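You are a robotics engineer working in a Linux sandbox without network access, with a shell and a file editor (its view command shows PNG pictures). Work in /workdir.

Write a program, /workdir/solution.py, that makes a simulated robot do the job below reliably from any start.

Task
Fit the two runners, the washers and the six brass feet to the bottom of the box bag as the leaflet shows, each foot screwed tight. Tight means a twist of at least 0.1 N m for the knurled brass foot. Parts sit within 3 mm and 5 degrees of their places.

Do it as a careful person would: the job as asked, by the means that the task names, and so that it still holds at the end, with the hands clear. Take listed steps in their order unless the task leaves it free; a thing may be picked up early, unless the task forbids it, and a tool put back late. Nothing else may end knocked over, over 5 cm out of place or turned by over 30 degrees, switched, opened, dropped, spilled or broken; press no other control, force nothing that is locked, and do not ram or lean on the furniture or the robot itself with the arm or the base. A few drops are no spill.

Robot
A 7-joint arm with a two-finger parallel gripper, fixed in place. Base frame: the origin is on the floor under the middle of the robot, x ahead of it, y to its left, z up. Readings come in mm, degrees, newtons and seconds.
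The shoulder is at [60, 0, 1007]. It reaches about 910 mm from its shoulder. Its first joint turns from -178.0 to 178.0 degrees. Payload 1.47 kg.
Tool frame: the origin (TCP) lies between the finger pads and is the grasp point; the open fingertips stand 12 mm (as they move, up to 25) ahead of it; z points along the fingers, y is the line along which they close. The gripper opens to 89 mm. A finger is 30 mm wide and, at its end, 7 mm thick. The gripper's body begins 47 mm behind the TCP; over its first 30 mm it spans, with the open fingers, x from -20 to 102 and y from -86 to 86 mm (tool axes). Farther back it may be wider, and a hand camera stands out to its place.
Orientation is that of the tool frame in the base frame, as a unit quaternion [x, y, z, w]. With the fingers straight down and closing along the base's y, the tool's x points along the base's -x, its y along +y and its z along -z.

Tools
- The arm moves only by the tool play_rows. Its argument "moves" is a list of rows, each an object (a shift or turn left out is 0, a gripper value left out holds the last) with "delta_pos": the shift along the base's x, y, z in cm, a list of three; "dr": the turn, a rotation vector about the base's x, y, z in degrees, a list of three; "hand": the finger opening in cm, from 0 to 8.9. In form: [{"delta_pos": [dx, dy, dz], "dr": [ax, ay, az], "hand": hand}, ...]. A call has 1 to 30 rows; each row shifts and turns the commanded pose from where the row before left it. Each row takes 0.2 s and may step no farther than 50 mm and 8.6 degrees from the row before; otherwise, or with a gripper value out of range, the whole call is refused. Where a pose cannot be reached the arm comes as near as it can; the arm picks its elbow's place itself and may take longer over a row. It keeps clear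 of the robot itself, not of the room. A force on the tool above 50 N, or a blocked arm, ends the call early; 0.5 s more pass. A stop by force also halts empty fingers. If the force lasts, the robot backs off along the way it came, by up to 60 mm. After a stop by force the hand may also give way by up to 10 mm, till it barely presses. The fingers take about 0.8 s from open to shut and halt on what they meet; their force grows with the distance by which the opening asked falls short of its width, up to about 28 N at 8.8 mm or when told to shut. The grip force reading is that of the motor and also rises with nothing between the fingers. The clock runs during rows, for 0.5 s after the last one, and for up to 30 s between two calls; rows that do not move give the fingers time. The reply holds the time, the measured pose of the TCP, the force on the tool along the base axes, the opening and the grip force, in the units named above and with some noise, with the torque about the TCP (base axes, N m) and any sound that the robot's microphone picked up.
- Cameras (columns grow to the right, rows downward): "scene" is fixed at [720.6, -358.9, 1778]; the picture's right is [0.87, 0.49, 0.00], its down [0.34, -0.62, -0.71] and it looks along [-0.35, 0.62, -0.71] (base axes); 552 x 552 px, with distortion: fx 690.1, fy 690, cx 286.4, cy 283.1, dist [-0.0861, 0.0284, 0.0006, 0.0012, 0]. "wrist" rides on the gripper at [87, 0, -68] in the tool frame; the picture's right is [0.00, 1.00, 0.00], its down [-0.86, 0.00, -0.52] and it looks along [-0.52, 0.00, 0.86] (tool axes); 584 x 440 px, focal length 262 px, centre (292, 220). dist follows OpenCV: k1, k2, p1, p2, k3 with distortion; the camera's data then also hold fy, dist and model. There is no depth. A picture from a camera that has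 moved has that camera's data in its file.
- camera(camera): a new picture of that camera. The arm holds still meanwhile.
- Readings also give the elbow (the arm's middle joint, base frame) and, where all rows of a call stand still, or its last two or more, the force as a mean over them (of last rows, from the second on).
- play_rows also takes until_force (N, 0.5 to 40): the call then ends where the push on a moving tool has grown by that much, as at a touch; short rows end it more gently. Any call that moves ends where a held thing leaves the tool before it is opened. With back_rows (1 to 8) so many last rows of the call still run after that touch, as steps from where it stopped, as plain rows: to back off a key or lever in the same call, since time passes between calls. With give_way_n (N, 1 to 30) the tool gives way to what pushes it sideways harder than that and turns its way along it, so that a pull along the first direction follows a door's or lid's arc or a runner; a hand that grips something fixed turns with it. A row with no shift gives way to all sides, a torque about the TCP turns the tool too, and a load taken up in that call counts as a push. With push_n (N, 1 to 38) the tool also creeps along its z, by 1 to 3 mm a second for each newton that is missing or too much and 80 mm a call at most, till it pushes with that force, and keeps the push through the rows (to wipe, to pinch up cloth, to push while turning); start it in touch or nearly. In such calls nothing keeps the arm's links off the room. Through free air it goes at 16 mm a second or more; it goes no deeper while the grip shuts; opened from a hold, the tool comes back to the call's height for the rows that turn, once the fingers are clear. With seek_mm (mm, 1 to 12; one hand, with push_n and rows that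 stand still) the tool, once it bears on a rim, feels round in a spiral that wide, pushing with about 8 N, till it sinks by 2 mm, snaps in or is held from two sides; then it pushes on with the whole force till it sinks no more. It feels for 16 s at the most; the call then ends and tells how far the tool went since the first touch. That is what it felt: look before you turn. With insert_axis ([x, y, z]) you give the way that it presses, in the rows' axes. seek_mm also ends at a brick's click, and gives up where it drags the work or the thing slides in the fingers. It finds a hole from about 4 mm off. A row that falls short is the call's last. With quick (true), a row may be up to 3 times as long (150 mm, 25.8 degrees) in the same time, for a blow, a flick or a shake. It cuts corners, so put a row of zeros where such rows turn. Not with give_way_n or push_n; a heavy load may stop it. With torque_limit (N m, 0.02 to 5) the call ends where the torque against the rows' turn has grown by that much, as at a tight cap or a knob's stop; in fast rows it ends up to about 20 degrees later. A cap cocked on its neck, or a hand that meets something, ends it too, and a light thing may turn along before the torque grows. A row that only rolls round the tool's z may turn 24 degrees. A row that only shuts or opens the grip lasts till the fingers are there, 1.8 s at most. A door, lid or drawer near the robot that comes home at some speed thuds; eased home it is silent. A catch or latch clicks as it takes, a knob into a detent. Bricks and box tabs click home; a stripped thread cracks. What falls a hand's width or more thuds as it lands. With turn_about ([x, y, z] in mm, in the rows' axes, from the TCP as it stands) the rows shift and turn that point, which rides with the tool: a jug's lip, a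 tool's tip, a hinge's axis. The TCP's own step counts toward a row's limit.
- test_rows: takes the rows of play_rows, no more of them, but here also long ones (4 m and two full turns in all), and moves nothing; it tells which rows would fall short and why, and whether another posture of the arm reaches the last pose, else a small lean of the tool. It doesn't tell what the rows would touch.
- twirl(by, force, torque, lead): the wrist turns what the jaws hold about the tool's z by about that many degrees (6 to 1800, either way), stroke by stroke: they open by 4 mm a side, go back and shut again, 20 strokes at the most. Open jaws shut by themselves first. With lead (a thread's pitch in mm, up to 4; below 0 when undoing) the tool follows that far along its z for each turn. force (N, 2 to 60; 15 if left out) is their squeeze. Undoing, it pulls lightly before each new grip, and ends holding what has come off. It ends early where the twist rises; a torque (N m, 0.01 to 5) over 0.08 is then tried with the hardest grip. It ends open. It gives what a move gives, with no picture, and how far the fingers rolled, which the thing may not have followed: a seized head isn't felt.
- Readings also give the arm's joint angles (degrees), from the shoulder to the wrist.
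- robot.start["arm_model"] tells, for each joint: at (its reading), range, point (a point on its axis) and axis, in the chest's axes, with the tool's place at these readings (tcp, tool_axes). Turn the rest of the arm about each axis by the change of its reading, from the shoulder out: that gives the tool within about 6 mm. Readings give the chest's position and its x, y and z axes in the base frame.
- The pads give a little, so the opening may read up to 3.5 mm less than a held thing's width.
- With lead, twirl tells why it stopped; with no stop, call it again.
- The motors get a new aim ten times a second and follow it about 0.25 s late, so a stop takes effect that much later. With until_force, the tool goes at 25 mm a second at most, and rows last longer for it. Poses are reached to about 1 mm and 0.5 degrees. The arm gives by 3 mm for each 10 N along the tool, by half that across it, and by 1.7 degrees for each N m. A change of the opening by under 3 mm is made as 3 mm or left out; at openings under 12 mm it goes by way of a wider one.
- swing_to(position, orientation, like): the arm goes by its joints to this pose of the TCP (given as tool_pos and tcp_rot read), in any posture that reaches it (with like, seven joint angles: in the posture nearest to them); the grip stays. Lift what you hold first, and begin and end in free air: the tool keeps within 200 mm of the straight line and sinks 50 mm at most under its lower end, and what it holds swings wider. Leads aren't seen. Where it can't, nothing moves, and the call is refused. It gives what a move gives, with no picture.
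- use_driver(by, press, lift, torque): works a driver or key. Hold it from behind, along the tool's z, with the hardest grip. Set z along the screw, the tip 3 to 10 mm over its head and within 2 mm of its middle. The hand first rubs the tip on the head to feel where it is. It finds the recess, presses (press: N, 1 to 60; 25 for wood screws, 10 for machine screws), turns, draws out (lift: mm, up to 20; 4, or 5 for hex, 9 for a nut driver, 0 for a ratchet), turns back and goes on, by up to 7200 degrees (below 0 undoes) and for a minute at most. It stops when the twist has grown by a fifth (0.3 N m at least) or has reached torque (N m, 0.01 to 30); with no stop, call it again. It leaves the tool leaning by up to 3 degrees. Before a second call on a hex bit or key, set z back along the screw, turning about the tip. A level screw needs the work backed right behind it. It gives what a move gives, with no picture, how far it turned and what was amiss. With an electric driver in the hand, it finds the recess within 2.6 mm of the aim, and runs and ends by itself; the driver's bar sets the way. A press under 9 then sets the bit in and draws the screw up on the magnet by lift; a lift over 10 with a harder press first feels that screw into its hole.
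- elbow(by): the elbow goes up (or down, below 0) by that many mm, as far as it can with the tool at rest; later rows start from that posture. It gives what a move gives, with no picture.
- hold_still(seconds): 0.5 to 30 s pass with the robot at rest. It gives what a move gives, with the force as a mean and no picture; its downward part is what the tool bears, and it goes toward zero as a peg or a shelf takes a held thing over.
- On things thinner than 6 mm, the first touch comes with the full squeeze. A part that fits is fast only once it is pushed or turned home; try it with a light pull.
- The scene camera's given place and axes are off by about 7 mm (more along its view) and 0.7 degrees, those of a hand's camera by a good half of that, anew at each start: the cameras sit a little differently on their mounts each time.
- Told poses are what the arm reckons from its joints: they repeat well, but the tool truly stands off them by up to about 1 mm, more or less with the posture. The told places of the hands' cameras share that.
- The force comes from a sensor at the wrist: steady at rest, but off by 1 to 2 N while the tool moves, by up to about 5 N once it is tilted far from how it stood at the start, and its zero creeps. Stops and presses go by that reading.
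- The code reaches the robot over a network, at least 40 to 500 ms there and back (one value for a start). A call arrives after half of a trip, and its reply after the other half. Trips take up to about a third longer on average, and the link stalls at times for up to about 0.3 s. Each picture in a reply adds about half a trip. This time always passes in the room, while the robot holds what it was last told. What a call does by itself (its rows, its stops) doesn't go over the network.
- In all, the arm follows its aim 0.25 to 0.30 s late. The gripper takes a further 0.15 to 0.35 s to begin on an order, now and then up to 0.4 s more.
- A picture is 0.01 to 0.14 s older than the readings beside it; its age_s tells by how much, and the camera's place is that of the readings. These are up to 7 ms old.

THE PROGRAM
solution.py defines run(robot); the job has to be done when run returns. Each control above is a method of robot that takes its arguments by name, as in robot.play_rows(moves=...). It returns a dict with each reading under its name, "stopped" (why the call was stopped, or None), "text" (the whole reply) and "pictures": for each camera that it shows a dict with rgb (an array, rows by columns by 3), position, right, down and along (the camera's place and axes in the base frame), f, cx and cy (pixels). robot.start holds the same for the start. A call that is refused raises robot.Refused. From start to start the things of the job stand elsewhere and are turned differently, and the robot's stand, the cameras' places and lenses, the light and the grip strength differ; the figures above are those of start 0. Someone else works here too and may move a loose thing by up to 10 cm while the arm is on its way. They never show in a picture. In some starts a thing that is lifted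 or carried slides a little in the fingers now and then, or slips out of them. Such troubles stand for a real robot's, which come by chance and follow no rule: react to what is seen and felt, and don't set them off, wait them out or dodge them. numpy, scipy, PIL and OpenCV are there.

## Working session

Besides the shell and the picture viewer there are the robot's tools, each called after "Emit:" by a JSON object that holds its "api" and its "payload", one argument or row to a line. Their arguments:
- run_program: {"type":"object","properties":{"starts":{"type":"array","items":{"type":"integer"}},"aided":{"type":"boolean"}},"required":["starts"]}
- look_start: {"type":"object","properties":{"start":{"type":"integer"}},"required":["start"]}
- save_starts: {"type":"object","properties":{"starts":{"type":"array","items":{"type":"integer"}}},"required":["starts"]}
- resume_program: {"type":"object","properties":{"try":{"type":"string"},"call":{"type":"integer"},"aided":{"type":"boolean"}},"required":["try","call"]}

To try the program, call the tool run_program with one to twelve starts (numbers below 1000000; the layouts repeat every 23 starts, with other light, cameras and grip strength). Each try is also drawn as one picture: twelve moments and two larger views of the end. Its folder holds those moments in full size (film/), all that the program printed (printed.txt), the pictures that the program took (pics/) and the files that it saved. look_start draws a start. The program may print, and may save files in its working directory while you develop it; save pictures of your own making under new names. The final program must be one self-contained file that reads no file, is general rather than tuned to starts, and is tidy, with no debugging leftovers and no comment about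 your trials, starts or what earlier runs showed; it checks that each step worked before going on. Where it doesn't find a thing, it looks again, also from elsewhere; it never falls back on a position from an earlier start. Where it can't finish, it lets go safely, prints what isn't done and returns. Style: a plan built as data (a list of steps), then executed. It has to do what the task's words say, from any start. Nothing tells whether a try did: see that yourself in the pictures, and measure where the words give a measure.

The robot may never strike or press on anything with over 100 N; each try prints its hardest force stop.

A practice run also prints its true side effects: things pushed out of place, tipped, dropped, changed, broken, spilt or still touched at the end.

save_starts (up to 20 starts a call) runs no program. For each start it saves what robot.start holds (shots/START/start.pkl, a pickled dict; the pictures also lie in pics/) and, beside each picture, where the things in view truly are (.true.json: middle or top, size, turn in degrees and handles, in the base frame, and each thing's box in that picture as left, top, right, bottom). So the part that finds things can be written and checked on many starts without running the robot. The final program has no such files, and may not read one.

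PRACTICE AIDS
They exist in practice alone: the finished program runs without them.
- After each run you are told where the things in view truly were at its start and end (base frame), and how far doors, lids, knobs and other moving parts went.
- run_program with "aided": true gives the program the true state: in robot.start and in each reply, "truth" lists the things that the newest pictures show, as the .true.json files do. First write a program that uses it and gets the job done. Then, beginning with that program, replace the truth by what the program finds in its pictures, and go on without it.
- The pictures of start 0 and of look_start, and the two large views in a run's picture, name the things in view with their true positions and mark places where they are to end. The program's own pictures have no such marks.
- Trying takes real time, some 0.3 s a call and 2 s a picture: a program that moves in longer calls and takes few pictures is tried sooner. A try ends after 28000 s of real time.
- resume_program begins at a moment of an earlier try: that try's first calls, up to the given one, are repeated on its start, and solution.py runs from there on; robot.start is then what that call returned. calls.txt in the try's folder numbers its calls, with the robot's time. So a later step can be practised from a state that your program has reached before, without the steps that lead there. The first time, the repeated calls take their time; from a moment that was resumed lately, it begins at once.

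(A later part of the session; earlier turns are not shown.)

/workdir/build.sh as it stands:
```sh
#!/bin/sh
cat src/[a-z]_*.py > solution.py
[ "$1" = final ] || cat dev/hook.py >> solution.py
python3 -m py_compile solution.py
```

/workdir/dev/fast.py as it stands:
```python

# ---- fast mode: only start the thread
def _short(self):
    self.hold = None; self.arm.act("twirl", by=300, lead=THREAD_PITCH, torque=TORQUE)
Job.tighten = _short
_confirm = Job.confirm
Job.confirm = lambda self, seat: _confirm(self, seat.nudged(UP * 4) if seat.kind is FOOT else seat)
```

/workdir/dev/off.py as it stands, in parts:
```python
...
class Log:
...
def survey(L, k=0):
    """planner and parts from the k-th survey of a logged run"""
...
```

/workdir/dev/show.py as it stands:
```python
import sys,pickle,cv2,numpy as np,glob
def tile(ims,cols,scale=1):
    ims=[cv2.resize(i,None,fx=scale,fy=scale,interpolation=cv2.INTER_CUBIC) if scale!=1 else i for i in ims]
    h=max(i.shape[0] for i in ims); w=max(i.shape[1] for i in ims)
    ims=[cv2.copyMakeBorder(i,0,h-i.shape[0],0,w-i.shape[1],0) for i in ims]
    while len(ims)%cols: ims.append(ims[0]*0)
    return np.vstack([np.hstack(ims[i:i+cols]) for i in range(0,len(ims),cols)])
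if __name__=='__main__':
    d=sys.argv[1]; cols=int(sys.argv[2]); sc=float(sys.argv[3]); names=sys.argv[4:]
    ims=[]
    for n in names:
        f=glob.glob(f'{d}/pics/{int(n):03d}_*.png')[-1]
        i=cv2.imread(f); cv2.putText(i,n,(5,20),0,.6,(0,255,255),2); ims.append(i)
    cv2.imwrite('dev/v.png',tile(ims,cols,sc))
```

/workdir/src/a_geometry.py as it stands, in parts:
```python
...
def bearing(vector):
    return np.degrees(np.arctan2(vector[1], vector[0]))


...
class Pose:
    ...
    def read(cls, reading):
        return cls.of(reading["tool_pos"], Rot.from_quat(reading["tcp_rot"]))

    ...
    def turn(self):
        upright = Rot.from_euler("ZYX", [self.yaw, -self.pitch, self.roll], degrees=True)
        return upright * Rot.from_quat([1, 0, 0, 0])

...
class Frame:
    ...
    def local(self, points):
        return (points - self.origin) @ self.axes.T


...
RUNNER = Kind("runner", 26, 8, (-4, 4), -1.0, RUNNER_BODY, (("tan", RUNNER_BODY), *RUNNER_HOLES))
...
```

```bash
cd /workdir; awk '/^# .*near right foot/,0' runs/037_start53/trace.txt | cut -c1-190 | head -60; sed -n '455,459p' runs/037_start53/calls.txt | cut -c1-300; python3 - <<'EOF'
exec(open('dev/off.py').read())
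L=Log('037_start53')
for n in (456,457,458):
    nm,k,r=L.log[n-1]; print(n,nm,len(k.get('moves',[])),r['text'][:900]); print()
L=Log('037_start62')
for n in (108,109,110,111):
    nm,k,r=L.log[n-1]; print(n,nm,len(k.get('moves',[])),r['text'][:900]); print()
EOF
awk '/^# .*near runner/,/^# .*washer/' runs/037_start62/trace.txt | cut -c1-190
```

```text
# 446 screw on the near right foot
    451 locate foot [652.   80.9 753.1] shift [ 0.4  0.6 -4. ] tilt 90 true-est [ 0.6 -0.6 -0.1] tilt 87
    nograsp [  -1.7 -143.7  749.1]
    drag [ -13.7 -166.1  781.9] yaw -61 p -5 r -0 o 29 room 6
    drag [  18.9 -178.8  781.9] yaw -61 p -5 r -0 o 29 room 12
    drag [  51.5 -191.5  781.9] yaw -61 p -5 r -0 o 29 room 12
  455 play_rows t1074 [641.5  60.3 781.9] F [-1.2  0.4 -0.2] g 27.9 J [11. 37. -8. 12. 49. 58.] stopped in row 20: the force on the tool changed by as much  []
  456 play_rows t1080 [706.6  34.  774. ] F [-2.   1.   4.4] g 27.9 J [ 7. 50. -8. 12. 58. 57.] None []
  !! 456 the foot lay in too tight a place and had to be drawn out
  !! 457 the arm was stopped: it fell short
  462 elbow t1091 [ 464.6  246.5 1059.5] F [-1.4  0.5 -0.7] g 88.5 J [ 12. -21.  22. -13.  43.  43.] None []
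  465 elbow t1095 [ 464.8  435.6 1059.9] F [-1.2  0.3 -0.6] g 88.5 J [ 18.  11.  41. -38.  61.  73.] None []
  468 elbow t1099 [ 688.1  424.9 1060.2] F [-1.4  0.5 -0.7] g 88.5 J [ 32.  45.  17. -35.  67.  49.] None []
  477 elbow t1111 [ 575.   187.  1060.9] F [-1.3  0.4 -0.8] g 88.5 J [-26. -10.  47.  -6.  37.  26.] None []
    map 477 [0, 0, 1] edge 328. top 863.4 [-3.1  3.9  4.  -0.3  0.5  0.1]
  480 elbow t1120 [624.    3.5 843.1] F [-1.   0.3 -0.5] g 29.7 J [-22.  22.  24. -15.  35.  10.] None []
  483 elbow t1125 [591.8 -21.9 844.3] F [-1.3  0.5 -0.4] g 29.7 J [-43.  27.  40.  -9.  49. -89.] None []
    484 locate foot [669.2  80.7 751.3] shift [-0.5 -0.3 -3.9] tilt 180 true-est [ 0.3 -0.4 -0.4] tilt 180
    grasp [  14.6 -144.9  747.4] yaw -89 p -18 r 0 o 43 room 3 slack 115 [-7.8  0.  25.7] lean 162
  487 play_rows t1171 [669.1  55.4 797.6] F [-1.1  0.4 -0.4] g 43.5 J [-9. 40. 11. 15. 51. 79.] None []
    488 last_look foot shift [ 0.2 -0.2  0. ] tilt 180.0 err 0.27 true-est [ 0.2 -0.1 -0.4] tilt 180
  489 play_rows t1175 [669.3  64.  769.7] F [-1.3  0.3 -0.4] g 43.5 J [-8. 42. 11. 15. 48. 79.] None []
    rest [ -0.   42.5 873. ] yaw -30 p 56 o 24 room 6 tilt 105
  494 play_rows t1191 [641.5 275.4 892.8] F [-1.4  1.   0.5] g 17.7 J [ 33.  30.   6. -78.  56. 121.] None []
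  501 elbow t1202 [610.7 189.2 962.9] F [-1.6  0.3 -0.5] g 30. J [  1.  16.  22. -11.  55.  27.] None []
    502 locate foot [656.3 266.9 870.1] shift [-4.1 -1.   2.4] tilt 90 true-est [-0.2  0.1 -0.5] tilt 87
    grasp [ -1.6  40.6 872.5] yaw -28 p 0 r 13 o 30 room 7 slack 101 [-12.   -0.   21.4] lean 90
    505 last_look foot shift [-0.8  0.4  0. ] tilt 90.0 err 0.48 true-est [ 0.6 -0.3 -0.5] tilt 87
  506 play_rows t1213 [659.9 257.1 893.5] F [-1.4  0.2 -0.5] g 30. J [ 6. 34. 19. -3. 50. 51.] None []
    rest [ -0.   42.5 874. ] yaw -30 p 56 o 30 room 11 tilt 34
  511 play_rows t1226 [646.1 272.  894.8] F [-1.7  0.4 -0.6] g 18.3 J [ 37.  30.   0. -75.  52. 120.] None []
    518 locate foot [655.9 266.5 870.1] shift [-4.8  3.3 -0.2] tilt 0 true-est [-0.1 -0.8  0.1] tilt 0
    grasp [ -2.7  44.5 869.9] yaw 0 p 0 r 0 o 30 room 5 slack 60 [ 0.   0.  20.7] lean 0
    521 last_look foot shift [0.1 0.1 0. ] tilt 0.0 err 0.54 true-est [-0.3 -0.9  0.1] tilt 0
  522 play_rows t1245 [651.8 269.9 890.8] F [-1.2  0.1 -0.7] g 30. J [ 14.  41.  16. -11.  68.  30.] None []
    527 sight_hold foot shift [ 0.3  0.3 -0.4] tilt 0.1 err 0.41 true-est [-0.3 -0.5  0.1] tilt 0
    527 bag_shift stud shift [-1.  0.  0.] tilt 0.0 err 0.48 
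  529 play_rows t1257 [616.6 140.3 907.7] F [-1.2  0.2  0. ] g 18. J [ 0. 24. 16. -8. 61.  4.] stopped in row 14: the force on the tool changed by as much  []
  530 play_rows t1261 [616.6 140.3 907.7] F [-0.5  0.9  2.2] g 18. J [ 0. 24. 17. -7. 61.  4.] None []
    depth foot 2.7 lean 0.2
  531 twirl t1279 [616.2 139.9 907. ] F [-1.2  0.3 -0.6] g 28.5 J [ 18.  22.  -4.   2.  60. 118.] None ['fingers rolled: 300.0']
    533 confirm foot shift [-0.9 -0.8  0. ] tilt 0.0 err 0.50 true-est [-0.1  0.6 -0.1] tilt 0
# 534 withdraw the hand
real 1809 calls 535 t 1287.7 {'play_rows': 1195, 'camera': 98, 'swing_to': 2, 'hold_still': 1, 'elbow': 26, 'twirl': 315}
455 1073.9 s play_rows
456 1079.7 s play_rows
457 1082.2 s play_rows
458 1085.7 s play_rows
459 1087.8 s play_rows
456 play_rows 26 t: 1079.7
tool_pos: [706.6, 34.0, 774.0]
tcp_rot: [0.86, -0.509, -0.034, -0.018]
ft_force: [-2.0, 1.0, 4.4]
mean force: [-2.28, 1.15, 4.91]
wrist_torque: [-0.14, -0.3, -0.02]
grip_width: 27.9
finger_force: 0.8
joint angles: [7.2, 49.7, -7.7, 75.8, 11.6, 57.5, 56.8]
elbow: [316.1, 25.0, 1157.0]
joints allow a turn about the tool's z of: [130.0, -260.0]
chest position: [-0.3, -0.2, 1007.0]
chest axes: [[1.0, 0.0, 0.0001], [0.0, 1.0, 0.0], [-0.0001, 0.0, 1.0]]

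457 play_rows 9 t: 1082.2
tool_pos: [711.7, 22.1, 935.7]
tcp_rot: [0.86, -0.509, -0.037, -0.016]
ft_force: [-1.3, 0.4, -0.7]
mean force: [-1.39, 0.44, -0.48]
wrist_torque: [-0.09, -0.2, -0.03]
grip_width: 27.9
finger_force: 0.0
joint angles: [5.6, 42.8, -8.8, 60.5, 9.9, 80.1, 58.3]
elbow: [297.2, 14.8, 1187.1]
joints allow a turn about the tool's z of: [130.0, -250.0]
chest position: [-0.2, -0.2, 1007.0]
chest axes: [[1.0, 0.0, 0.0], [0.0, 1.0, 0.0], [0.0, 0.0, 1.0]]

458 play_rows 14 t: 1085.7
tool_pos: [415.4, 134.4, 1030.8]
tcp_rot: [0.983, 0.182, 0.0, 0.003]
ft_force: [-1.2, 0.4, -0.8]
mean force: [-1.45, 0.5, -0.63]
wrist_torque: [-0.09, -0.18, -0.03]
grip_width: 27.9
finger_force: 0.1
joint angles: [17.9, -19.0, 2.6, 125.6, 0.6, 73.5, -0.8]
elbow: [16.1, -12.0, 1301.0]
joints allow a turn about the tool's z of: [240.0, -180.0]
chest position: [-0.2, -0.2, 1007.0]
chest axes: [[1.0, 0.0, 0.0], [0.0, 1.0, 0.0], [0.0, 0.0, 1.0]]

108 play_rows 10 t: 193.3
tool_pos: [226.9, 384.3, 936.4]
tcp_rot: [0.705, 0.704, 0.063, -0.064]
ft_force: [0.0, 0.2, -0.1]
mean force: [-0.14, 0.02, 0.06]
wrist_torque: [-0.02, 0.0, 0.01]
grip_width: 38.3
finger_force: 0.1
joint angles: [64.4, -13.9, 0.3, 139.5, 6.5, 45.2, -29.5]
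elbow: [51.0, -16.9, 1304.1]
joints allow a turn about the tool's z of: [210.0, -150.0]
chest position: [0.2, 0.0, 1007.0]
chest axes: [[1.0, 0.0, 0.0], [0.0, 1.0, 0.0], [0.0, 0.0, 1.0]]

109 camera 0 taken

110 play_rows 17 t: 197.3
tool_pos: [17.1, 393.3, 882.2]
tcp_rot: [0.922, 0.182, 0.335, -0.067]
ft_force: [0.5, 0.1, 0.1]
wrist_torque: [-0.02, 0.07, 0.01]
grip_width: 38.3
finger_force: 0.0
joint angles: [100.7, -4.1, 13.9, 142.0, -49.4, 55.8, 126.1]
elbow: [42.0, 26.9, 1303.0]
out of reach, approached as far as the arm can: row 11 (row 11: the arm would meet the robot's body; short by 10.0 mm and 4.0 degrees)
joints allow a turn about the tool's z of: [40.0, -300.0]
chest position: [0.2, 0.0, 1007.0]
chest axes: [[1.0, 0.0001, 0.0], [-0.0001, 1.0, 0.0], [0.0, 0.0, 1.0]]

111 play_rows 12 t: 200.4
tool_pos: [203.0, 351.1, 1029.9]
tcp_rot: [0.829, 0.559, 0.001, 0.001]
ft_force: [-0.5, 0.1, -0.1]
mean force: [-0.08, -0.2, 0.04]
wrist_torque: [-0.02, -0.07, 0.0]
grip_width: 38.3
finger_force: 0.0
joint angles: [110.2, -24.4, -35.4, 125.5, -14.5, 75.3, 13.1]
elbow: [117.1, -66.0, 1291.9]
joints allow a turn about the tool's z of: [170.0, -230.0]
chest position: [0.2, 0.0, 1007.0]
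chest axes: [[1.0, 0.0, 0.0], [0.0, 1.0, 0.0], [0.0, 0.0, 1.0]]

# 106 lay the near runner
  !! 110 the arm was stopped: it fell short
  112 elbow t202 [ 202.9  351.  1029.7] F [-0.2  0.3  0.2] g 38.3 J [100. -22. -27. -10.  74.   9.] None []
    map 127 [1, 6, 6] edge 328. top 863.4 [-3.8 -0.4 -3.3 -0.7  0.1 -0.1]
  130 elbow t232 [ 52.4 424.8 891.8] F [ 0.1 -0.2  0.1] g 38. J [50. -9. 44. -1. 40. 50.] None []
    133 locate runner [131.4 379.5 759.4] shift [ 0.  -0.1 -0.4] tilt 0 true-est [-0.4 -0.4  0. ] tilt 0
    grasp [-193.2    0.8  759. ] yaw -67 p 0 r 0 o 38 room 10 slack 161 [ 0.   0.  19.9] lean 0
  135 elbow t240 [130.8 379.2 940.4] F [0.1 0.1 0.2] g 38. J [ 72. -14.   8.   2.  58.  99.] None []
  138 play_rows t248 [131.  379.7 778.7] F [0.1 0.3 0.3] g 38. J [ 69.   6.  10.  -2.  28. 103.] None []
    143 sight_hold runner shift [-0.3 -0.1  0.4] tilt 0.1 err 0.43 true-est [-0.7  0.3 -0.2] tilt 0
    143 bag_shift stud shift [-0.1 -0.2  0. ] tilt 0.0 err 0.27 
    143 bag_shift stud shift [ 0.2 -0.2  0. ] tilt 0.0 err 0.33 
    143 bag_shift stud shift [ 0.8 -0.6  0. ] tilt 0.0 err 0.63 
  145 play_rows t264 [243.9 489.2 904.8] F [ 0.1  0.1 -0.3] g 26.1 J [ 69.  14.   0.  -0.  56. -65.] stopped in row 10: the force on the tool changed by as much  []
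  146 play_rows t268 [243.4 489.  893.9] F [-0.2 -0.2 -0.2] g 26.1 J [ 69.  14.   1.  -0.  54. -65.] None []
  !! 146 the runner does not go on its stud
    depth runner 11.5 lean 0.2
    150 sight_hold runner shift [-0.4 -0.1  0.3] tilt 0.2 err 0.38 true-est [-0.2 -0.1  0.1] tilt 0
    150 bag_shift stud shift [-0.4 -0.1  0. ] tilt 0.0 err 0.27 
    150 bag_shift stud shift [-0.3 -0.2  0. ] tilt 0.0 err 0.32 
    150 bag_shift stud shift [ 0.3 -0.5  0. ] tilt 0.0 err 0.63 
  152 play_rows t280 [243.4 489.2 887.6] F [0.  0.  0.3] g 26.1 J [ 68.  15.   2.  -0.  53. -65.] stopped in row 27: the force on the tool changed by as much  []
  153 play_rows t284 [243.3 489.3 886.5] F [0.  0.1 2.6] g 26.1 J [ 68.  15.   2.  -1.  53. -65.] None []
    depth runner 18.9 lean 0.1
    156 confirm runner shift [0.2 0.4 0. ] tilt 0.0 err 0.28 true-est [-0.7  0.4 -0.4] tilt 0
# 157 put on the far left washer
```

```bash
cd /workdir; ./build.sh; cat dev/fast.py >> solution.py
```

```text
(no output)
```

Emit:
{"api": "run_program", "payload": {
  "starts": [46,48,58,60,61,63,64,65,66,67,68,71],
  "aided": true
}}

```text
start 46: the program ran to its end; ended at 507 s after 311 calls; force stops 0; side effects: none; picture: runs/038_start46/film.png
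truly, at the start (base frame, mm): tan leather runner middle [234.0, 350.0, 759.0], turned -49.0 degrees; tan leather runner middle [276.0, 386.0, 759.0], turned -49.0 degrees; black washer middle [168.0, 590.0, 758.0], turned -45.0 degrees; black washer middle [211.0, 632.0, 758.0], turned -45.0 degrees; black washer middle [253.0, 674.0, 758.0], turned -45.0 degrees; black washer middle [438.0, 268.0, 758.0], turned -45.0 degrees; black washer middle [480.0, 311.0, 758.0], turned -45.0 degrees; black washer middle [522.0, 353.0, 758.0], turned -45.0 degrees; knurled brass foot middle [186.0, 521.0, 747.0], turned -140.0 degrees; knurled brass foot middle [120.0, 494.0, 747.0], turned 46.0 degrees; knurled brass foot middle [287.0, 628.0, 747.0], turned -131.0 degrees; knurled brass foot middle [621.0, 399.0, 747.0], turned -124.0 degrees; knurled brass foot middle [548.0, 487.0, 747.0], turned -13.0 degrees; knurled brass foot middle [536.0, 429.0, 747.0], turned -77.0 degrees; upturned box bag middle [372.0, 478.0, 816.0], turned -45.0 degrees; fittings board middle [191.0, 651.0, 751.0], turned -45.0 degrees
truly, at the end (base frame, mm): tan leather runner middle [400.0, 507.0, 867.0], turned -45.0 degrees; tan leather runner middle [275.0, 357.0, 752.0], turned 34.0 degrees; black washer middle [168.0, 590.0, 758.0], turned -45.0 degrees; black washer middle [211.0, 632.0, 758.0], turned -45.0 degrees; black washer middle [253.0, 674.0, 758.0], turned -45.0 degrees; black washer middle [438.0, 268.0, 758.0], turned -45.0 degrees; black washer middle [480.0, 311.0, 758.0], turned -45.0 degrees; black washer middle [522.0, 353.0, 758.0], turned -45.0 degrees; knurled brass foot middle [186.0, 521.0, 747.0], turned -140.0 degrees; knurled brass foot middle [120.0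, 494.0, 747.0], turned 46.0 degrees; knurled brass foot middle [287.0, 628.0, 747.0], turned -131.0 degrees; knurled brass foot middle [621.0, 399.0, 747.0], turned -124.0 degrees; knurled brass foot middle [548.0, 487.0, 747.0], turned -13.0 degrees; knurled brass foot middle [536.0, 429.0, 747.0], turned -77.0 degrees; upturned box bag middle [372.0, 478.0, 816.0], turned -45.0 degrees; runner rest middle [255.0, 368.0, 747.0], turned -49.0 degrees
lay the near runner: the arm was stopped: stopped in row 9: the held thing left the tool; the commanded pose is now the measured one
lay the near runner: the runner cannot be looked at closely
lay the near runner: the runner cannot be looked at closely
lay the near runner: the runner cannot be looked at closely
lay the near runner: the runner cannot be looked at closely
lay the near runner: the runner cannot be looked at closely
lay the near runner: the runner cannot be looked at closely
lay the near runner: the runner cannot be looked at closely
lay the near runner: the runner cannot be looked at closely
lay the near runner: the runner cannot be looked at closely
lay the near runner: the runner cannot be looked at closely
lay the near runner: the runner cannot be looked at closely
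Not done: lay the near runner; put on the far left washer; put on the far middle washer; put on the far right washer; put on the near left washer; put on the near middle washer; put on the near right washer; screw on the far left foot; screw on the far middle foot; screw on the far right foot; screw on the near left foot; screw on the near middle foot; screw on the near right foot

start 48: the program ran to its end; ended at 1206 s after 535 calls; force stops 0; side effects: none; picture: runs/038_start48/film.png
truly, at the start (base frame, mm): tan leather runner middle [453.0, 206.0, 759.0], turned -103.0 degrees; tan leather runner middle [507.0, 193.0, 759.0], turned -103.0 degrees; black washer middle [526.0, 369.0, 758.0], turned -80.0 degrees; black washer middle [585.0, 379.0, 758.0], turned -80.0 degrees; black washer middle [644.0, 390.0, 758.0], turned -80.0 degrees; black washer middle [549.0, -20.0, 758.0], turned -90.0 degrees; black washer middle [609.0, -20.0, 758.0], turned -90.0 degrees; black washer middle [669.0, -20.0, 758.0], turned -90.0 degrees; knurled brass foot middle [702.0, 400.0, 747.0], turned 27.0 degrees; knurled brass foot middle [793.0, 361.0, 747.0], turned 52.0 degrees; knurled brass foot middle [481.0, -102.0, 747.0], turned -20.0 degrees; knurled brass foot middle [533.0, 52.0, 747.0], turned -130.0 degrees; knurled brass foot middle [550.0, -134.0, 747.0], turned -46.0 degrees
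truly, at the end (base frame, mm): tan leather runner middle [690.0, 176.0, 867.0], turned -90.0 degrees; tan leather runner middle [616.0, 176.0, 867.0], turned -90.0 degrees; black washer middle [690.0, 91.0, 873.0], turned -96.0 degrees; black washer middle [690.0, 261.0, 873.0], turned -52.0 degrees; black washer middle [616.0, 261.0, 873.0], turned -40.0 degrees; black washer middle [616.0, 91.0, 873.0], turned -75.0 degrees; knurled brass foot middle [616.0, 261.0, 886.0], turned 136.0 degrees; knurled brass foot middle [616.0, 91.0, 886.0], turned 146.0 degrees; knurled brass foot middle [690.0, 91.0, 886.0], turned 73.0 degrees; knurled brass foot middle [690.0, 261.0, 886.0], turned -45.0 degrees; runner rest middle [480.0, 200.0, 747.0], turned -103.0 degrees; upturned box bag middle [650.0, 176.0, 816.0], turned -90.0 degrees; fittings board middle [609.0, -47.0, 751.0], turned -90.0 degrees; red tint bottle middle [484.0, -194.0, 782.0], turned -94.0 degrees; black tint bottle middle [563.0, -194.0, 782.0], turned -70.0 degrees; fittings board middle [580.0, 406.0, 751.0], turned -80.0 degrees
lay the far runner: the runner has slid in the jaws
screw on the far left foot: the jaws shut to 0 mm instead of on the foot
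screw on the far left foot: the arm was stopped: stopped in row 11: the force on the tool changed by as much as was asked; the commanded pose now lies on the row's line, as far along as the tool got
screw on the far left foot: the foot has slid in the jaws
screw on the near right foot: the foot lay in too tight a place and had to be drawn out
The job is done.

start 58: the program ran to its end; ended at 923 s after 407 calls; force stops 0; side effects: none; picture: runs/038_start58/film.png
truly, at the start (base frame, mm): tan leather runner middle [454.0, 144.0, 759.0], turned -96.0 degrees; tan leather runner middle [510.0, 138.0, 759.0], turned -96.0 degrees; black washer middle [482.0, 352.0, 758.0], turned -102.0 degrees; black washer middle [540.0, 340.0, 758.0], turned -102.0 degrees; black washer middle [599.0, 327.0, 758.0], turned -102.0 degrees; black washer middle [558.0, -92.0, 758.0], turned -94.0 degrees; black washer middle [618.0, -96.0, 758.0], turned -94.0 degrees; black washer middle [677.0, -101.0, 758.0], turned -94.0 degrees; knurled brass foot middle [758.0, 367.0, 747.0], turned -105.0 degrees; knurled brass foot middle [777.0, 426.0, 747.0], turned -38.0 degrees; knurled brass foot middle [566.0, 407.0, 755.0], turned 129.0 degrees; knurled brass foot middle [526.0, -27.0, 747.0], turned 144.0 degrees; knurled brass foot middle [443.0, -98.0, 747.0], turned -14.0 degrees; knurled brass foot middle [827.0, -167.0, 747.0], turned 147.0 degrees; runner rest middle [482.0, 141.0, 747.0], turned -96.0 degrees
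truly, at the end (base frame, mm): tan leather runner middle [690.0, 125.0, 867.0], turned -90.0 degrees; tan leather runner middle [616.0, 125.0, 867.0], turned -90.0 degrees; black washer middle [691.0, 41.0, 873.0], turned -150.0 degrees; black washer middle [616.0, 125.0, 873.0], turned -122.0 degrees; black washer middle [616.0, 211.0, 873.0], turned -117.0 degrees; black washer middle [616.0, 41.0, 873.0], turned -77.0 degrees; black washer middle [691.0, 211.0, 873.0], turned -63.0 degrees; black washer middle [691.0, 126.0, 873.0], turned -63.0 degrees; knurled brass foot middle [616.0, 41.0, 886.0], turned -86.0 degrees; knurled brass foot middle [690.0, 126.0, 886.0], turned -33.0 degrees; knurled brass foot middle [616.0, 211.0, 886.0], turned -127.0 degrees; knurled brass foot middle [690.0, 211.0, 886.0], turned -141.0 degrees; knurled brass foot middle [690.0, 41.0, 886.0], turned 60.0 degrees; knurled brass foot middle [616.0, 126.0, 886.0], turned -106.0 degrees; runner rest middle [482.0, 141.0, 747.0], turned -96.0 degrees; upturned box bag middle [651.0, 126.0, 816.0], turned -90.0 degrees
The job is done.

start 60: the program ran to its end; ended at 984 s after 422 calls; force stops 0; side effects: none; picture: runs/038_start60/film.png
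truly, at the start (base frame, mm): tan leather runner middle [308.0, 358.0, 759.0], turned -47.0 degrees; tan leather runner middle [350.0, 396.0, 759.0], turned -47.0 degrees; black washer middle [212.0, 575.0, 758.0], turned -45.0 degrees; black washer middle [255.0, 617.0, 758.0], turned -45.0 degrees; black washer middle [297.0, 660.0, 758.0], turned -45.0 degrees; black washer middle [473.0, 304.0, 758.0], turned -45.0 degrees; black washer middle [515.0, 346.0, 758.0], turned -45.0 degrees; black washer middle [558.0, 388.0, 758.0], turned -45.0 degrees; knurled brass foot middle [121.0, 642.0, 747.0], turned -25.0 degrees; knurled brass foot middle [193.0, 706.0, 747.0], turned 67.0 degrees; knurled brass foot middle [147.0, 518.0, 747.0], turned -95.0 degrees; knurled brass foot middle [627.0, 446.0, 747.0], turned 111.0 degrees; knurled brass foot middle [465.0, 191.0, 747.0], turned 164.0 degrees; knurled brass foot middle [574.0, 504.0, 747.0], turned -48.0 degrees; fittings board middle [236.0, 637.0, 751.0], turned -45.0 degrees; upturned box bag middle [407.0, 514.0, 816.0], turned -45.0 degrees
truly, at the end (base frame, mm): tan leather runner middle [383.0, 490.0, 867.0], turned 135.0 degrees; tan leather runner middle [434.0, 543.0, 867.0], turned -45.0 degrees; black washer middle [383.0, 490.0, 873.0], turned -32.0 degrees; black washer middle [495.0, 483.0, 873.0], turned -134.0 degrees; black washer middle [435.0, 542.0, 873.0], turned -103.0 degrees; black washer middle [323.0, 550.0, 873.0], turned -7.0 degrees; black washer middle [443.0, 430.0, 873.0], turned -21.0 degrees; black washer middle [375.0, 602.0, 873.0], turned -32.0 degrees; knurled brass foot middle [435.0, 542.0, 886.0], turned 118.0 degrees; knurled brass foot middle [375.0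, 602.0, 886.0], turned -129.0 degrees; knurled brass foot middle [382.0, 490.0, 886.0], turned -53.0 degrees; knurled brass foot middle [443.0, 430.0, 886.0], turned 174.0 degrees; knurled brass foot middle [495.0, 482.0, 886.0], turned -121.0 degrees; knurled brass foot middle [322.0, 550.0, 886.0], turned 12.0 degrees; runner rest middle [329.0, 377.0, 747.0], turned -47.0 degrees; upturned box bag middle [407.0, 514.0, 816.0], turned -45.0 degrees
lay the far runner: the arm was stopped: stopped in row 9: the held thing left the tool; the commanded pose is now the measured one
screw on the far left foot: the foot has slid in the jaws
The job is done.

start 61: the program ran to its end; ended at 1110 s after 444 calls; force stops 0; side effects: none; picture: runs/038_start61/film.png
truly, at the start (base frame, mm): tan leather runner middle [251.0, 420.0, 759.0], turned -50.0 degrees; tan leather runner middle [294.0, 456.0, 759.0], turned -50.0 degrees; black washer middle [137.0, 622.0, 758.0], turned -44.0 degrees; black washer middle [179.0, 666.0, 758.0], turned -44.0 degrees; black washer middle [220.0, 709.0, 758.0], turned -44.0 degrees; black washer middle [403.0, 238.0, 758.0], turned -14.0 degrees; black washer middle [418.0, 296.0, 758.0], turned -14.0 degrees; black washer middle [432.0, 354.0, 758.0], turned -14.0 degrees; knurled brass foot middle [175.0, 553.0, 747.0], turned -75.0 degrees; knurled brass foot middle [41.0, 571.0, 747.0], turned 54.0 degrees; knurled brass foot middle [331.0, 789.0, 747.0], turned 162.0 degrees; knurled brass foot middle [517.0, 607.0, 747.0], turned 119.0 degrees; knurled brass foot middle [215.0, 378.0, 747.0], turned 53.0 degrees; knurled brass foot middle [456.0, 662.0, 747.0], turned 83.0 degrees; upturned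 box bag middle [372.0, 549.0, 816.0], turned -45.0 degrees; runner rest middle [273.0, 438.0, 747.0], turned -50.0 degrees
truly, at the end (base frame, mm): tan leather runner middle [400.0, 577.0, 867.0], turned -45.0 degrees; tan leather runner middle [348.0, 525.0, 867.0], turned -45.0 degrees; black washer middle [288.0, 584.0, 873.0], turned -51.0 degrees; black washer middle [409.0, 465.0, 873.0], turned -77.0 degrees; black washer middle [340.0, 637.0, 873.0], turned -52.0 degrees; black washer middle [349.0, 525.0, 873.0], turned 6.0 degrees; black washer middle [461.0, 517.0, 873.0], turned -8.0 degrees; black washer middle [401.0, 577.0, 873.0], turned 5.0 degrees; knurled brass foot middle [408.0, 465.0, 886.0], turned -23.0 degrees; knurled brass foot middle [348.0, 525.0, 886.0], turned 84.0 degrees; knurled brass foot middle [340.0, 637.0, 886.0], turned -156.0 degrees; knurled brass foot middle [400.0, 577.0, 886.0], turned 155.0 degrees; knurled brass foot middle [288.0, 585.0, 886.0], turned 112.0 degrees; knurled brass foot middle [460.0, 517.0, 886.0], turned 102.0 degrees; runner rest middle [273.0, 438.0, 747.0], turned -50.0 degrees; upturned box bag middle [372.0, 549.0, 816.0], turned -45.0 degrees
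The job is done.

start 63: the program ran to its end; ended at 1306 s after 464 calls; force stops 0; side effects: none; picture: runs/038_start63/film.png
truly, at the start (base frame, mm): tan leather runner middle [294.0, 373.0, 759.0], turned -49.0 degrees; tan leather runner middle [336.0, 410.0, 759.0], turned -49.0 degrees; black washer middle [223.0, 573.0, 758.0], turned -29.0 degrees; black washer middle [252.0, 626.0, 758.0], turned -29.0 degrees; black washer middle [281.0, 678.0, 758.0], turned -29.0 degrees; black washer middle [462.0, 250.0, 758.0], turned -47.0 degrees; black washer middle [506.0, 291.0, 758.0], turned -47.0 degrees; black washer middle [550.0, 332.0, 758.0], turned -47.0 degrees; knurled brass foot middle [189.0, 495.0, 747.0], turned 5.0 degrees; knurled brass foot middle [269.0, 779.0, 747.0], turned -105.0 degrees; knurled brass foot middle [482.0, 599.0, 747.0], turned -102.0 degrees; knurled brass foot middle [437.0, 314.0, 747.0], turned 152.0 degrees; knurled brass foot middle [517.0, 159.0, 747.0], turned 30.0 degrees; knurled brass foot middle [626.0, 301.0, 750.0], turned 144.0 degrees; runner rest middle [315.0, 392.0, 747.0], turned -49.0 degrees; upturned box bag middle [407.0, 514.0, 816.0], turned -45.0 degrees
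truly, at the end (base frame, mm): tan leather runner middle [435.0, 541.0, 867.0], turned -45.0 degrees; tan leather runner middle [383.0, 489.0, 867.0], turned -45.0 degrees; black washer middle [324.0, 549.0, 873.0], turned -73.0 degrees; black washer middle [384.0, 489.0, 873.0], turned -93.0 degrees; black washer middle [444.0, 429.0, 873.0], turned -63.0 degrees; black washer middle [496.0, 481.0, 873.0], turned -31.0 degrees; black washer middle [376.0, 601.0, 873.0], turned -13.0 degrees; black washer middle [435.0, 541.0, 873.0], turned -13.0 degrees; knurled brass foot middle [436.0, 541.0, 886.0], turned 49.0 degrees; knurled brass foot middle [323.0, 549.0, 886.0], turned -62.0 degrees; knurled brass foot middle [496.0, 481.0, 886.0], turned -76.0 degrees; knurled brass foot middle [375.0, 601.0, 886.0], turned -132.0 degrees; knurled brass foot middle [444.0, 429.0, 886.0], turned 127.0 degrees; knurled brass foot middle [383.0, 489.0, 886.0], turned -94.0 degrees; runner rest middle [315.0, 392.0, 747.0], turned -49.0 degrees; upturned box bag middle [408.0, 513.0, 816.0], turned -45.0 degrees
The job is done.

start 64: the program ran to its end; ended at 1094 s after 441 calls; force stops 0; side effects: none; picture: runs/038_start64/film.png
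truly, at the start (base frame, mm): tan leather runner middle [222.0, 351.0, 759.0], turned -43.0 degrees; tan leather runner middle [260.0, 392.0, 759.0], turned -43.0 degrees; black washer middle [109.0, 555.0, 758.0], turned -49.0 degrees; black washer middle [155.0, 594.0, 758.0], turned -49.0 degrees; black washer middle [200.0, 633.0, 758.0], turned -49.0 degrees; black washer middle [394.0, 321.0, 758.0], turned -46.0 degrees; black washer middle [438.0, 362.0, 758.0], turned -46.0 degrees; black washer middle [481.0, 404.0, 758.0], turned -46.0 degrees; knurled brass foot middle [19.0, 532.0, 747.0], turned 90.0 degrees; knurled brass foot middle [229.0, 744.0, 747.0], turned 99.0 degrees; knurled brass foot middle [333.0, 701.0, 747.0], turned 102.0 degrees; knurled brass foot middle [416.0, 210.0, 747.0], turned -132.0 degrees; knurled brass foot middle [312.0, 244.0, 747.0], turned 164.0 degrees; knurled brass foot middle [550.0, 495.0, 747.0], turned 46.0 degrees; upturned box bag middle [337.0, 514.0, 816.0], turned -45.0 degrees; runner rest middle [241.0, 371.0, 747.0], turned -43.0 degrees
truly, at the end (base frame, mm): tan leather runner middle [365.0, 542.0, 867.0], turned -45.0 degrees; tan leather runner middle [313.0, 489.0, 867.0], turned -45.0 degrees; black washer middle [425.0, 481.0, 873.0], turned -80.0 degrees; black washer middle [253.0, 549.0, 873.0], turned -67.0 degrees; black washer middle [373.0, 429.0, 873.0], turned -81.0 degrees; black washer middle [365.0, 541.0, 873.0], turned 6.0 degrees; black washer middle [305.0, 601.0, 873.0], turned 7.0 degrees; knurled brass foot middle [253.0, 549.0, 886.0], turned 164.0 degrees; knurled brass foot middle [373.0, 429.0, 886.0], turned -168.0 degrees; knurled brass foot middle [425.0,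 481.0, 886.0], turned -92.0 degrees; knurled brass foot middle [305.0, 602.0, 886.0], turned -108.0 degrees; knurled brass foot middle [365.0, 541.0, 886.0], turned 120.0 degrees; runner rest middle [241.0, 371.0, 747.0], turned -43.0 degrees; upturned box bag middle [337.0, 513.0, 816.0], turned -45.0 degrees; fittings board middle [456.0, 343.0, 751.0], turned -46.0 degrees; red tint bottle middle [479.0, 135.0, 782.0], turned -49.0 degrees
screw on the far middle foot: the arm was stopped: stopped in row 7: the held thing left the tool; the commanded pose is now the measured one
The job is done.

start 65: the program ran to its end; ended at 954 s after 387 calls; force stops 0; side effects: none; picture: runs/038_start65/film.png
truly, at the start (base frame, mm): tan leather runner middle [153.0, 347.0, 759.0], turned -53.0 degrees; tan leather runner middle [198.0, 381.0, 759.0], turned -53.0 degrees; black washer middle [12.0, 515.0, 758.0], turned -40.0 degrees; black washer middle [51.0, 561.0, 758.0], turned -40.0 degrees; black washer middle [89.0, 607.0, 758.0], turned -40.0 degrees; black washer middle [312.0, 250.0, 758.0], turned -43.0 degrees; black washer middle [352.0, 295.0, 758.0], turned -43.0 degrees; black washer middle [393.0, 339.0, 758.0], turned -43.0 degrees; knurled brass foot middle [201.0, 709.0, 747.0], turned 84.0 degrees; knurled brass foot middle [94.0, 728.0, 747.0], turned -79.0 degrees; knurled brass foot middle [321.0, 624.0, 747.0], turned -115.0 degrees; knurled brass foot middle [575.0, 387.0, 747.0], turned 132.0 degrees; knurled brass foot middle [282.0, 192.0, 747.0], turned -120.0 degrees; knurled brass foot middle [520.0, 378.0, 747.0], turned -17.0 degrees
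truly, at the end (base frame, mm): tan leather runner middle [293.0, 541.0, 867.0], turned -45.0 degrees; tan leather runner middle [241.0, 489.0, 867.0], turned -45.0 degrees; black washer middle [302.0, 429.0, 873.0], turned -69.0 degrees; black washer middle [354.0, 481.0, 873.0], turned -70.0 degrees; black washer middle [234.0, 601.0, 873.0], turned -53.0 degrees; black washer middle [182.0, 549.0, 873.0], turned -12.0 degrees; knurled brass foot middle [234.0, 601.0, 886.0], turned 142.0 degrees; knurled brass foot middle [294.0, 541.0, 886.0], turned 21.0 degrees; knurled brass foot middle [302.0, 429.0, 886.0], turned -125.0 degrees; knurled brass foot middle [354.0, 481.0, 886.0], turned -48.0 degrees; knurled brass foot middle [182.0, 549.0, 886.0], turned 62.0 degrees; upturned box bag middle [266.0, 513.0, 816.0], turned -45.0 degrees; runner rest middle [176.0, 364.0, 747.0], turned -53.0 degrees; fittings board middle [372.0, 276.0, 751.0], turned -43.0 degrees; red tint bottle middle [409.0, 134.0, 782.0], turned -49.0 degrees; black tint bottle middle [465.0, 190.0, 782.0], turned -25.0 degrees
The job is done.

start 66: the program ran to its end; ended at 996 s after 406 calls; force stops 0; side effects: none; picture: runs/038_start66/film.png
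truly, at the start (base frame, mm): tan leather runner middle [179.0, 319.0, 759.0], turned -48.0 degrees; tan leather runner middle [221.0, 356.0, 759.0], turned -48.0 degrees; black washer middle [114.0, 601.0, 758.0], turned -49.0 degrees; black washer middle [159.0, 641.0, 758.0], turned -49.0 degrees; black washer middle [205.0, 680.0, 758.0], turned -49.0 degrees; black washer middle [414.0, 311.0, 758.0], turned -44.0 degrees; black washer middle [456.0, 355.0, 758.0], turned -44.0 degrees; black washer middle [497.0, 398.0, 758.0], turned -44.0 degrees; knurled brass foot middle [80.0, 435.0, 747.0], turned -5.0 degrees; knurled brass foot middle [160.0, 721.0, 755.0], turned -93.0 degrees; knurled brass foot middle [125.0, 523.0, 747.0], turned 76.0 degrees; knurled brass foot middle [573.0, 306.0, 747.0], turned -175.0 degrees; knurled brass foot middle [428.0, 230.0, 747.0], turned 99.0 degrees; knurled brass foot middle [351.0, 292.0, 747.0], turned -76.0 degrees; upturned box bag middle [301.0, 478.0, 816.0], turned -45.0 degrees; runner rest middle [200.0, 337.0, 747.0], turned -48.0 degrees
truly, at the end (base frame, mm): tan leather runner middle [330.0, 505.0, 867.0], turned -45.0 degrees; tan leather runner middle [277.0, 453.0, 867.0], turned -45.0 degrees; black washer middle [337.0, 393.0, 873.0], turned -78.0 degrees; black washer middle [217.0, 513.0, 873.0], turned -46.0 degrees; black washer middle [278.0, 453.0, 873.0], turned -27.0 degrees; black washer middle [330.0, 505.0, 873.0], turned -32.0 degrees; black washer middle [390.0, 445.0, 873.0], turned -32.0 degrees; black washer middle [270.0, 565.0, 873.0], turned -12.0 degrees; knurled brass foot middle [390.0, 445.0, 886.0], turned 25.0 degrees; knurled brass foot middle [277.0, 453.0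, 886.0], turned 22.0 degrees; knurled brass foot middle [329.0, 505.0, 886.0], turned 46.0 degrees; knurled brass foot middle [337.0, 393.0, 886.0], turned -25.0 degrees; knurled brass foot middle [217.0, 513.0, 886.0], turned -8.0 degrees; knurled brass foot middle [269.0, 565.0, 886.0], turned -3.0 degrees; upturned box bag middle [301.0, 477.0, 816.0], turned -45.0 degrees; runner rest middle [200.0, 337.0, 747.0], turned -48.0 degrees
The job is done.

start 67: the program ran to its end; ended at 987 s after 397 calls; force stops 0; side effects: none; picture: runs/038_start67/film.png
truly, at the start (base frame, mm): tan leather runner middle [212.0, 367.0, 759.0], turned -55.0 degrees; tan leather runner middle [258.0, 400.0, 759.0], turned -55.0 degrees; black washer middle [162.0, 544.0, 758.0], turned -45.0 degrees; black washer middle [204.0, 586.0, 758.0], turned -45.0 degrees; black washer middle [247.0, 629.0, 758.0], turned -45.0 degrees; black washer middle [397.0, 231.0, 758.0], turned -44.0 degrees; black washer middle [438.0, 274.0, 758.0], turned -44.0 degrees; black washer middle [480.0, 318.0, 758.0], turned -44.0 degrees; knurled brass foot middle [328.0, 664.0, 747.0], turned 168.0 degrees; knurled brass foot middle [294.0, 695.0, 747.0], turned 15.0 degrees; knurled brass foot middle [84.0, 457.0, 747.0], turned 154.0 degrees; knurled brass foot middle [345.0, 290.0, 747.0], turned -92.0 degrees; knurled brass foot middle [575.0, 346.0, 747.0], turned -128.0 degrees; knurled brass foot middle [591.0, 269.0, 747.0], turned 130.0 degrees; runner rest middle [235.0, 384.0, 747.0], turned -55.0 degrees; upturned box bag middle [372.0, 478.0, 816.0], turned -45.0 degrees
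truly, at the end (base frame, mm): tan leather runner middle [401.0, 506.0, 867.0], turned -45.0 degrees; tan leather runner middle [347.0, 455.0, 867.0], turned -45.0 degrees; black washer middle [460.0, 447.0, 873.0], turned -70.0 degrees; black washer middle [400.0, 508.0, 873.0], turned -31.0 degrees; black washer middle [408.0, 395.0, 873.0], turned -17.0 degrees; knurled brass foot middle [460.0, 447.0, 886.0], turned 139.0 degrees; knurled brass foot middle [400.0, 507.0, 886.0], turned 0.0 degrees; knurled brass foot middle [408.0, 395.0, 886.0], turned -51.0 degrees; upturned box bag middle [372.0, 479.0, 816.0], turned -45.0 degrees; runner rest middle [235.0, 384.0, 747.0], turned -55.0 degrees; fittings board middle [458.0, 256.0, 751.0], turned -44.0 degrees; fittings board middle [185.0, 605.0, 751.0], turned -45.0 degrees; red tint bottle middle [515.0, 99.0, 782.0], turned -49.0 degrees; black tint bottle middle [571.0, 155.0, 782.0], turned -25.0 degrees
The job is done.

start 68: the program ran to its end; ended at 1069 s after 472 calls; force stops 0; side effects: none; picture: runs/038_start68/film.png
truly, at the start (base frame, mm): tan leather runner middle [323.0, 125.0, 759.0], turned -92.0 degrees; tan leather runner middle [379.0, 123.0, 759.0], turned -92.0 degrees; black washer middle [399.0, 270.0, 758.0], turned -90.0 degrees; black washer middle [459.0, 270.0, 758.0], turned -90.0 degrees; black washer middle [519.0, 270.0, 758.0], turned -90.0 degrees; black washer middle [426.0, -97.0, 758.0], turned -93.0 degrees; black washer middle [486.0, -100.0, 758.0], turned -93.0 degrees; black washer middle [546.0, -104.0, 758.0], turned -93.0 degrees; knurled brass foot middle [454.0, 327.0, 755.0], turned 16.0 degrees; knurled brass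 foot middle [664.0, 345.0, 747.0], turned -115.0 degrees; knurled brass foot middle [340.0, 264.0, 747.0], turned 56.0 degrees; knurled brass foot middle [343.0, -66.0, 747.0], turned -110.0 degrees; knurled brass foot middle [333.0, -143.0, 747.0], turned 148.0 degrees; knurled brass foot middle [385.0, -215.0, 747.0], turned 130.0 degrees
truly, at the end (base frame, mm): tan leather runner middle [540.0, 76.0, 867.0], turned -90.0 degrees; tan leather runner middle [466.0, 76.0, 867.0], turned -90.0 degrees; black washer middle [467.0, 160.0, 873.0], turned -122.0 degrees; black washer middle [466.0, 74.0, 873.0], turned -103.0 degrees; black washer middle [541.0, 160.0, 873.0], turned -103.0 degrees; black washer middle [541.0, -10.0, 873.0], turned -30.0 degrees; black washer middle [467.0, -10.0, 873.0], turned -50.0 degrees; black washer middle [540.0, 75.0, 873.0], turned -35.0 degrees; knurled brass foot middle [540.0, 75.0, 886.0], turned 41.0 degrees; knurled brass foot middle [466.0, 75.0, 886.0], turned -69.0 degrees; knurled brass foot middle [540.0, 160.0, 886.0], turned 112.0 degrees; knurled brass foot middle [540.0, -10.0, 886.0], turned -44.0 degrees; knurled brass foot middle [466.0, -10.0, 886.0], turned -121.0 degrees; knurled brass foot middle [466.0, 160.0, 886.0], turned -141.0 degrees; upturned box bag middle [501.0, 75.0, 816.0], turned -90.0 degrees; runner rest middle [351.0, 124.0, 747.0], turned -92.0 degrees
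screw on the far left foot: the foot has moved
The job is done.

start 71: the program ran to its end; ended at 1321 s after 499 calls; force stops 0; side effects: none; picture: runs/038_start71/film.png
truly, at the start (base frame, mm): tan leather runner middle [453.0, 206.0, 759.0], turned -103.0 degrees; tan leather runner middle [507.0, 193.0, 759.0], turned -103.0 degrees; black washer middle [526.0, 369.0, 758.0], turned -80.0 degrees; black washer middle [585.0, 379.0, 758.0], turned -80.0 degrees; black washer middle [644.0, 390.0, 758.0], turned -80.0 degrees; black washer middle [549.0, -20.0, 758.0], turned -90.0 degrees; black washer middle [609.0, -20.0, 758.0], turned -90.0 degrees; black washer middle [669.0, -20.0, 758.0], turned -90.0 degrees; knurled brass foot middle [702.0, 400.0, 747.0], turned 27.0 degrees; knurled brass foot middle [793.0, 361.0, 747.0], turned 52.0 degrees; knurled brass foot middle [760.0, 152.0, 747.0], turned -67.0 degrees; knurled brass foot middle [481.0, -102.0, 747.0], turned -20.0 degrees; knurled brass foot middle [533.0, 52.0, 747.0], turned -130.0 degrees; knurled brass foot middle [550.0, -134.0, 747.0], turned -46.0 degrees
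truly, at the end (base frame, mm): tan leather runner middle [690.0, 175.0, 867.0], turned -90.0 degrees; tan leather runner middle [616.0, 175.0, 867.0], turned -90.0 degrees; black washer middle [689.0, 260.0, 873.0], turned -91.0 degrees; black washer middle [690.0, 175.0, 873.0], turned -97.0 degrees; black washer middle [616.0, 175.0, 873.0], turned -97.0 degrees; black washer middle [690.0, 90.0, 873.0], turned -75.0 degrees; black washer middle [616.0, 90.0, 873.0], turned -75.0 degrees; black washer middle [617.0, 260.0, 873.0], turned -59.0 degrees; knurled brass foot middle [616.0, 175.0, 886.0], turned 74.0 degrees; knurled brass foot middle [616.0, 260.0, 886.0], turned 141.0 degrees; knurled brass foot middle [616.0, 90.0, 886.0], turned 146.0 degrees; knurled brass foot middle [690.0, 260.0, 886.0], turned 83.0 degrees; knurled brass foot middle [690.0, 175.0, 886.0], turned -33.0 degrees; knurled brass foot middle [690.0, 90.0, 886.0], turned -44.0 degrees; runner rest middle [480.0, 200.0, 747.0], turned -103.0 degrees; upturned box bag middle [650.0, 175.0, 816.0], turned -90.0 degrees
screw on the near left foot: the arm was stopped: stopped in row 11: the force on the tool changed by as much as was asked; the commanded pose now lies on the row's line, as far along as the tool got
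screw on the near right foot: the foot is not where it was seen
screw on the near right foot: the foot lay in too tight a place and had to be drawn out
The job is done.
```

```bash
cd /workdir; grep -n "map\|!!" runs/038_start46/trace.txt | head -8; python3 - <<'EOF'
exec(open('dev/off.py').read())
L=Log('038_start46')
n=[int(l.split()[1]) for l in L.trace if l.startswith('    map ')][1]
cams=[i+1 for i,(name,a,r) in enumerate(L.log[:n]) if name=='camera'][-7:]
print(cams)
pl,PP,V=survey(L,1)
for p in PP:
    if p.kind is RUNNER: print(pl.frame.local(p.place),p.tilt,bearing(p.turn.apply([1,0,0]))-pl.frame.yaw)
for o in L.log[cams[0]-1][2]['truth']:
    if 'runner' in o['name']: print(o['name'],pl.frame.local(np.array(o['centre'])),o.get('tilt'),o.get('turn'))
ims=[np.ascontiguousarray(L.log[i-1][2]['picture']['rgb'][...,::-1]) for i in (cams[0],cams[1],cams[5],cams[6])]
cv2.imwrite('dev/v.png',tile(ims,2))
EOF
```

```text
13:    map 37 [2, 6, 6] edge 328. top 863.4 [ 4.  -2.3  3.  -0.1  0.5 -0.1]
38:  !! 74 the arm was stopped: stopped in row 9: the held thing left the tool; the commanded pose is now the measured one
43:    map 95 [1, 6, 6] edge 328. top 863.4 [ 4.  -2.3  3.  -0.1  0.5 -0.1]
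44:  !! 96 the runner cannot be looked at closely
47:    map 114 [1, 5, 6] edge 328. top 863.4 [ 4.  -2.3  3.  -0.1  0.5 -0.1]
48:  !! 115 the runner cannot be looked at closely
53:    map 135 [1, 6, 6] edge 328. top 863.4 [ 4.  -2.3  3.  -0.1  0.5 -0.1]
54:  !! 136 the runner cannot be looked at closely
[79, 81, 84, 87, 90, 92, 94]
[-157.1  -16.8  752.5] 0.0 -191.08372321495142
tan leather runner [ 37.6   0.4 867. ] 0 None
tan leather runner [-156.8  -17.4  752. ] 180 None
runner rest [-163.2    4.5  747. ] 0 None
```

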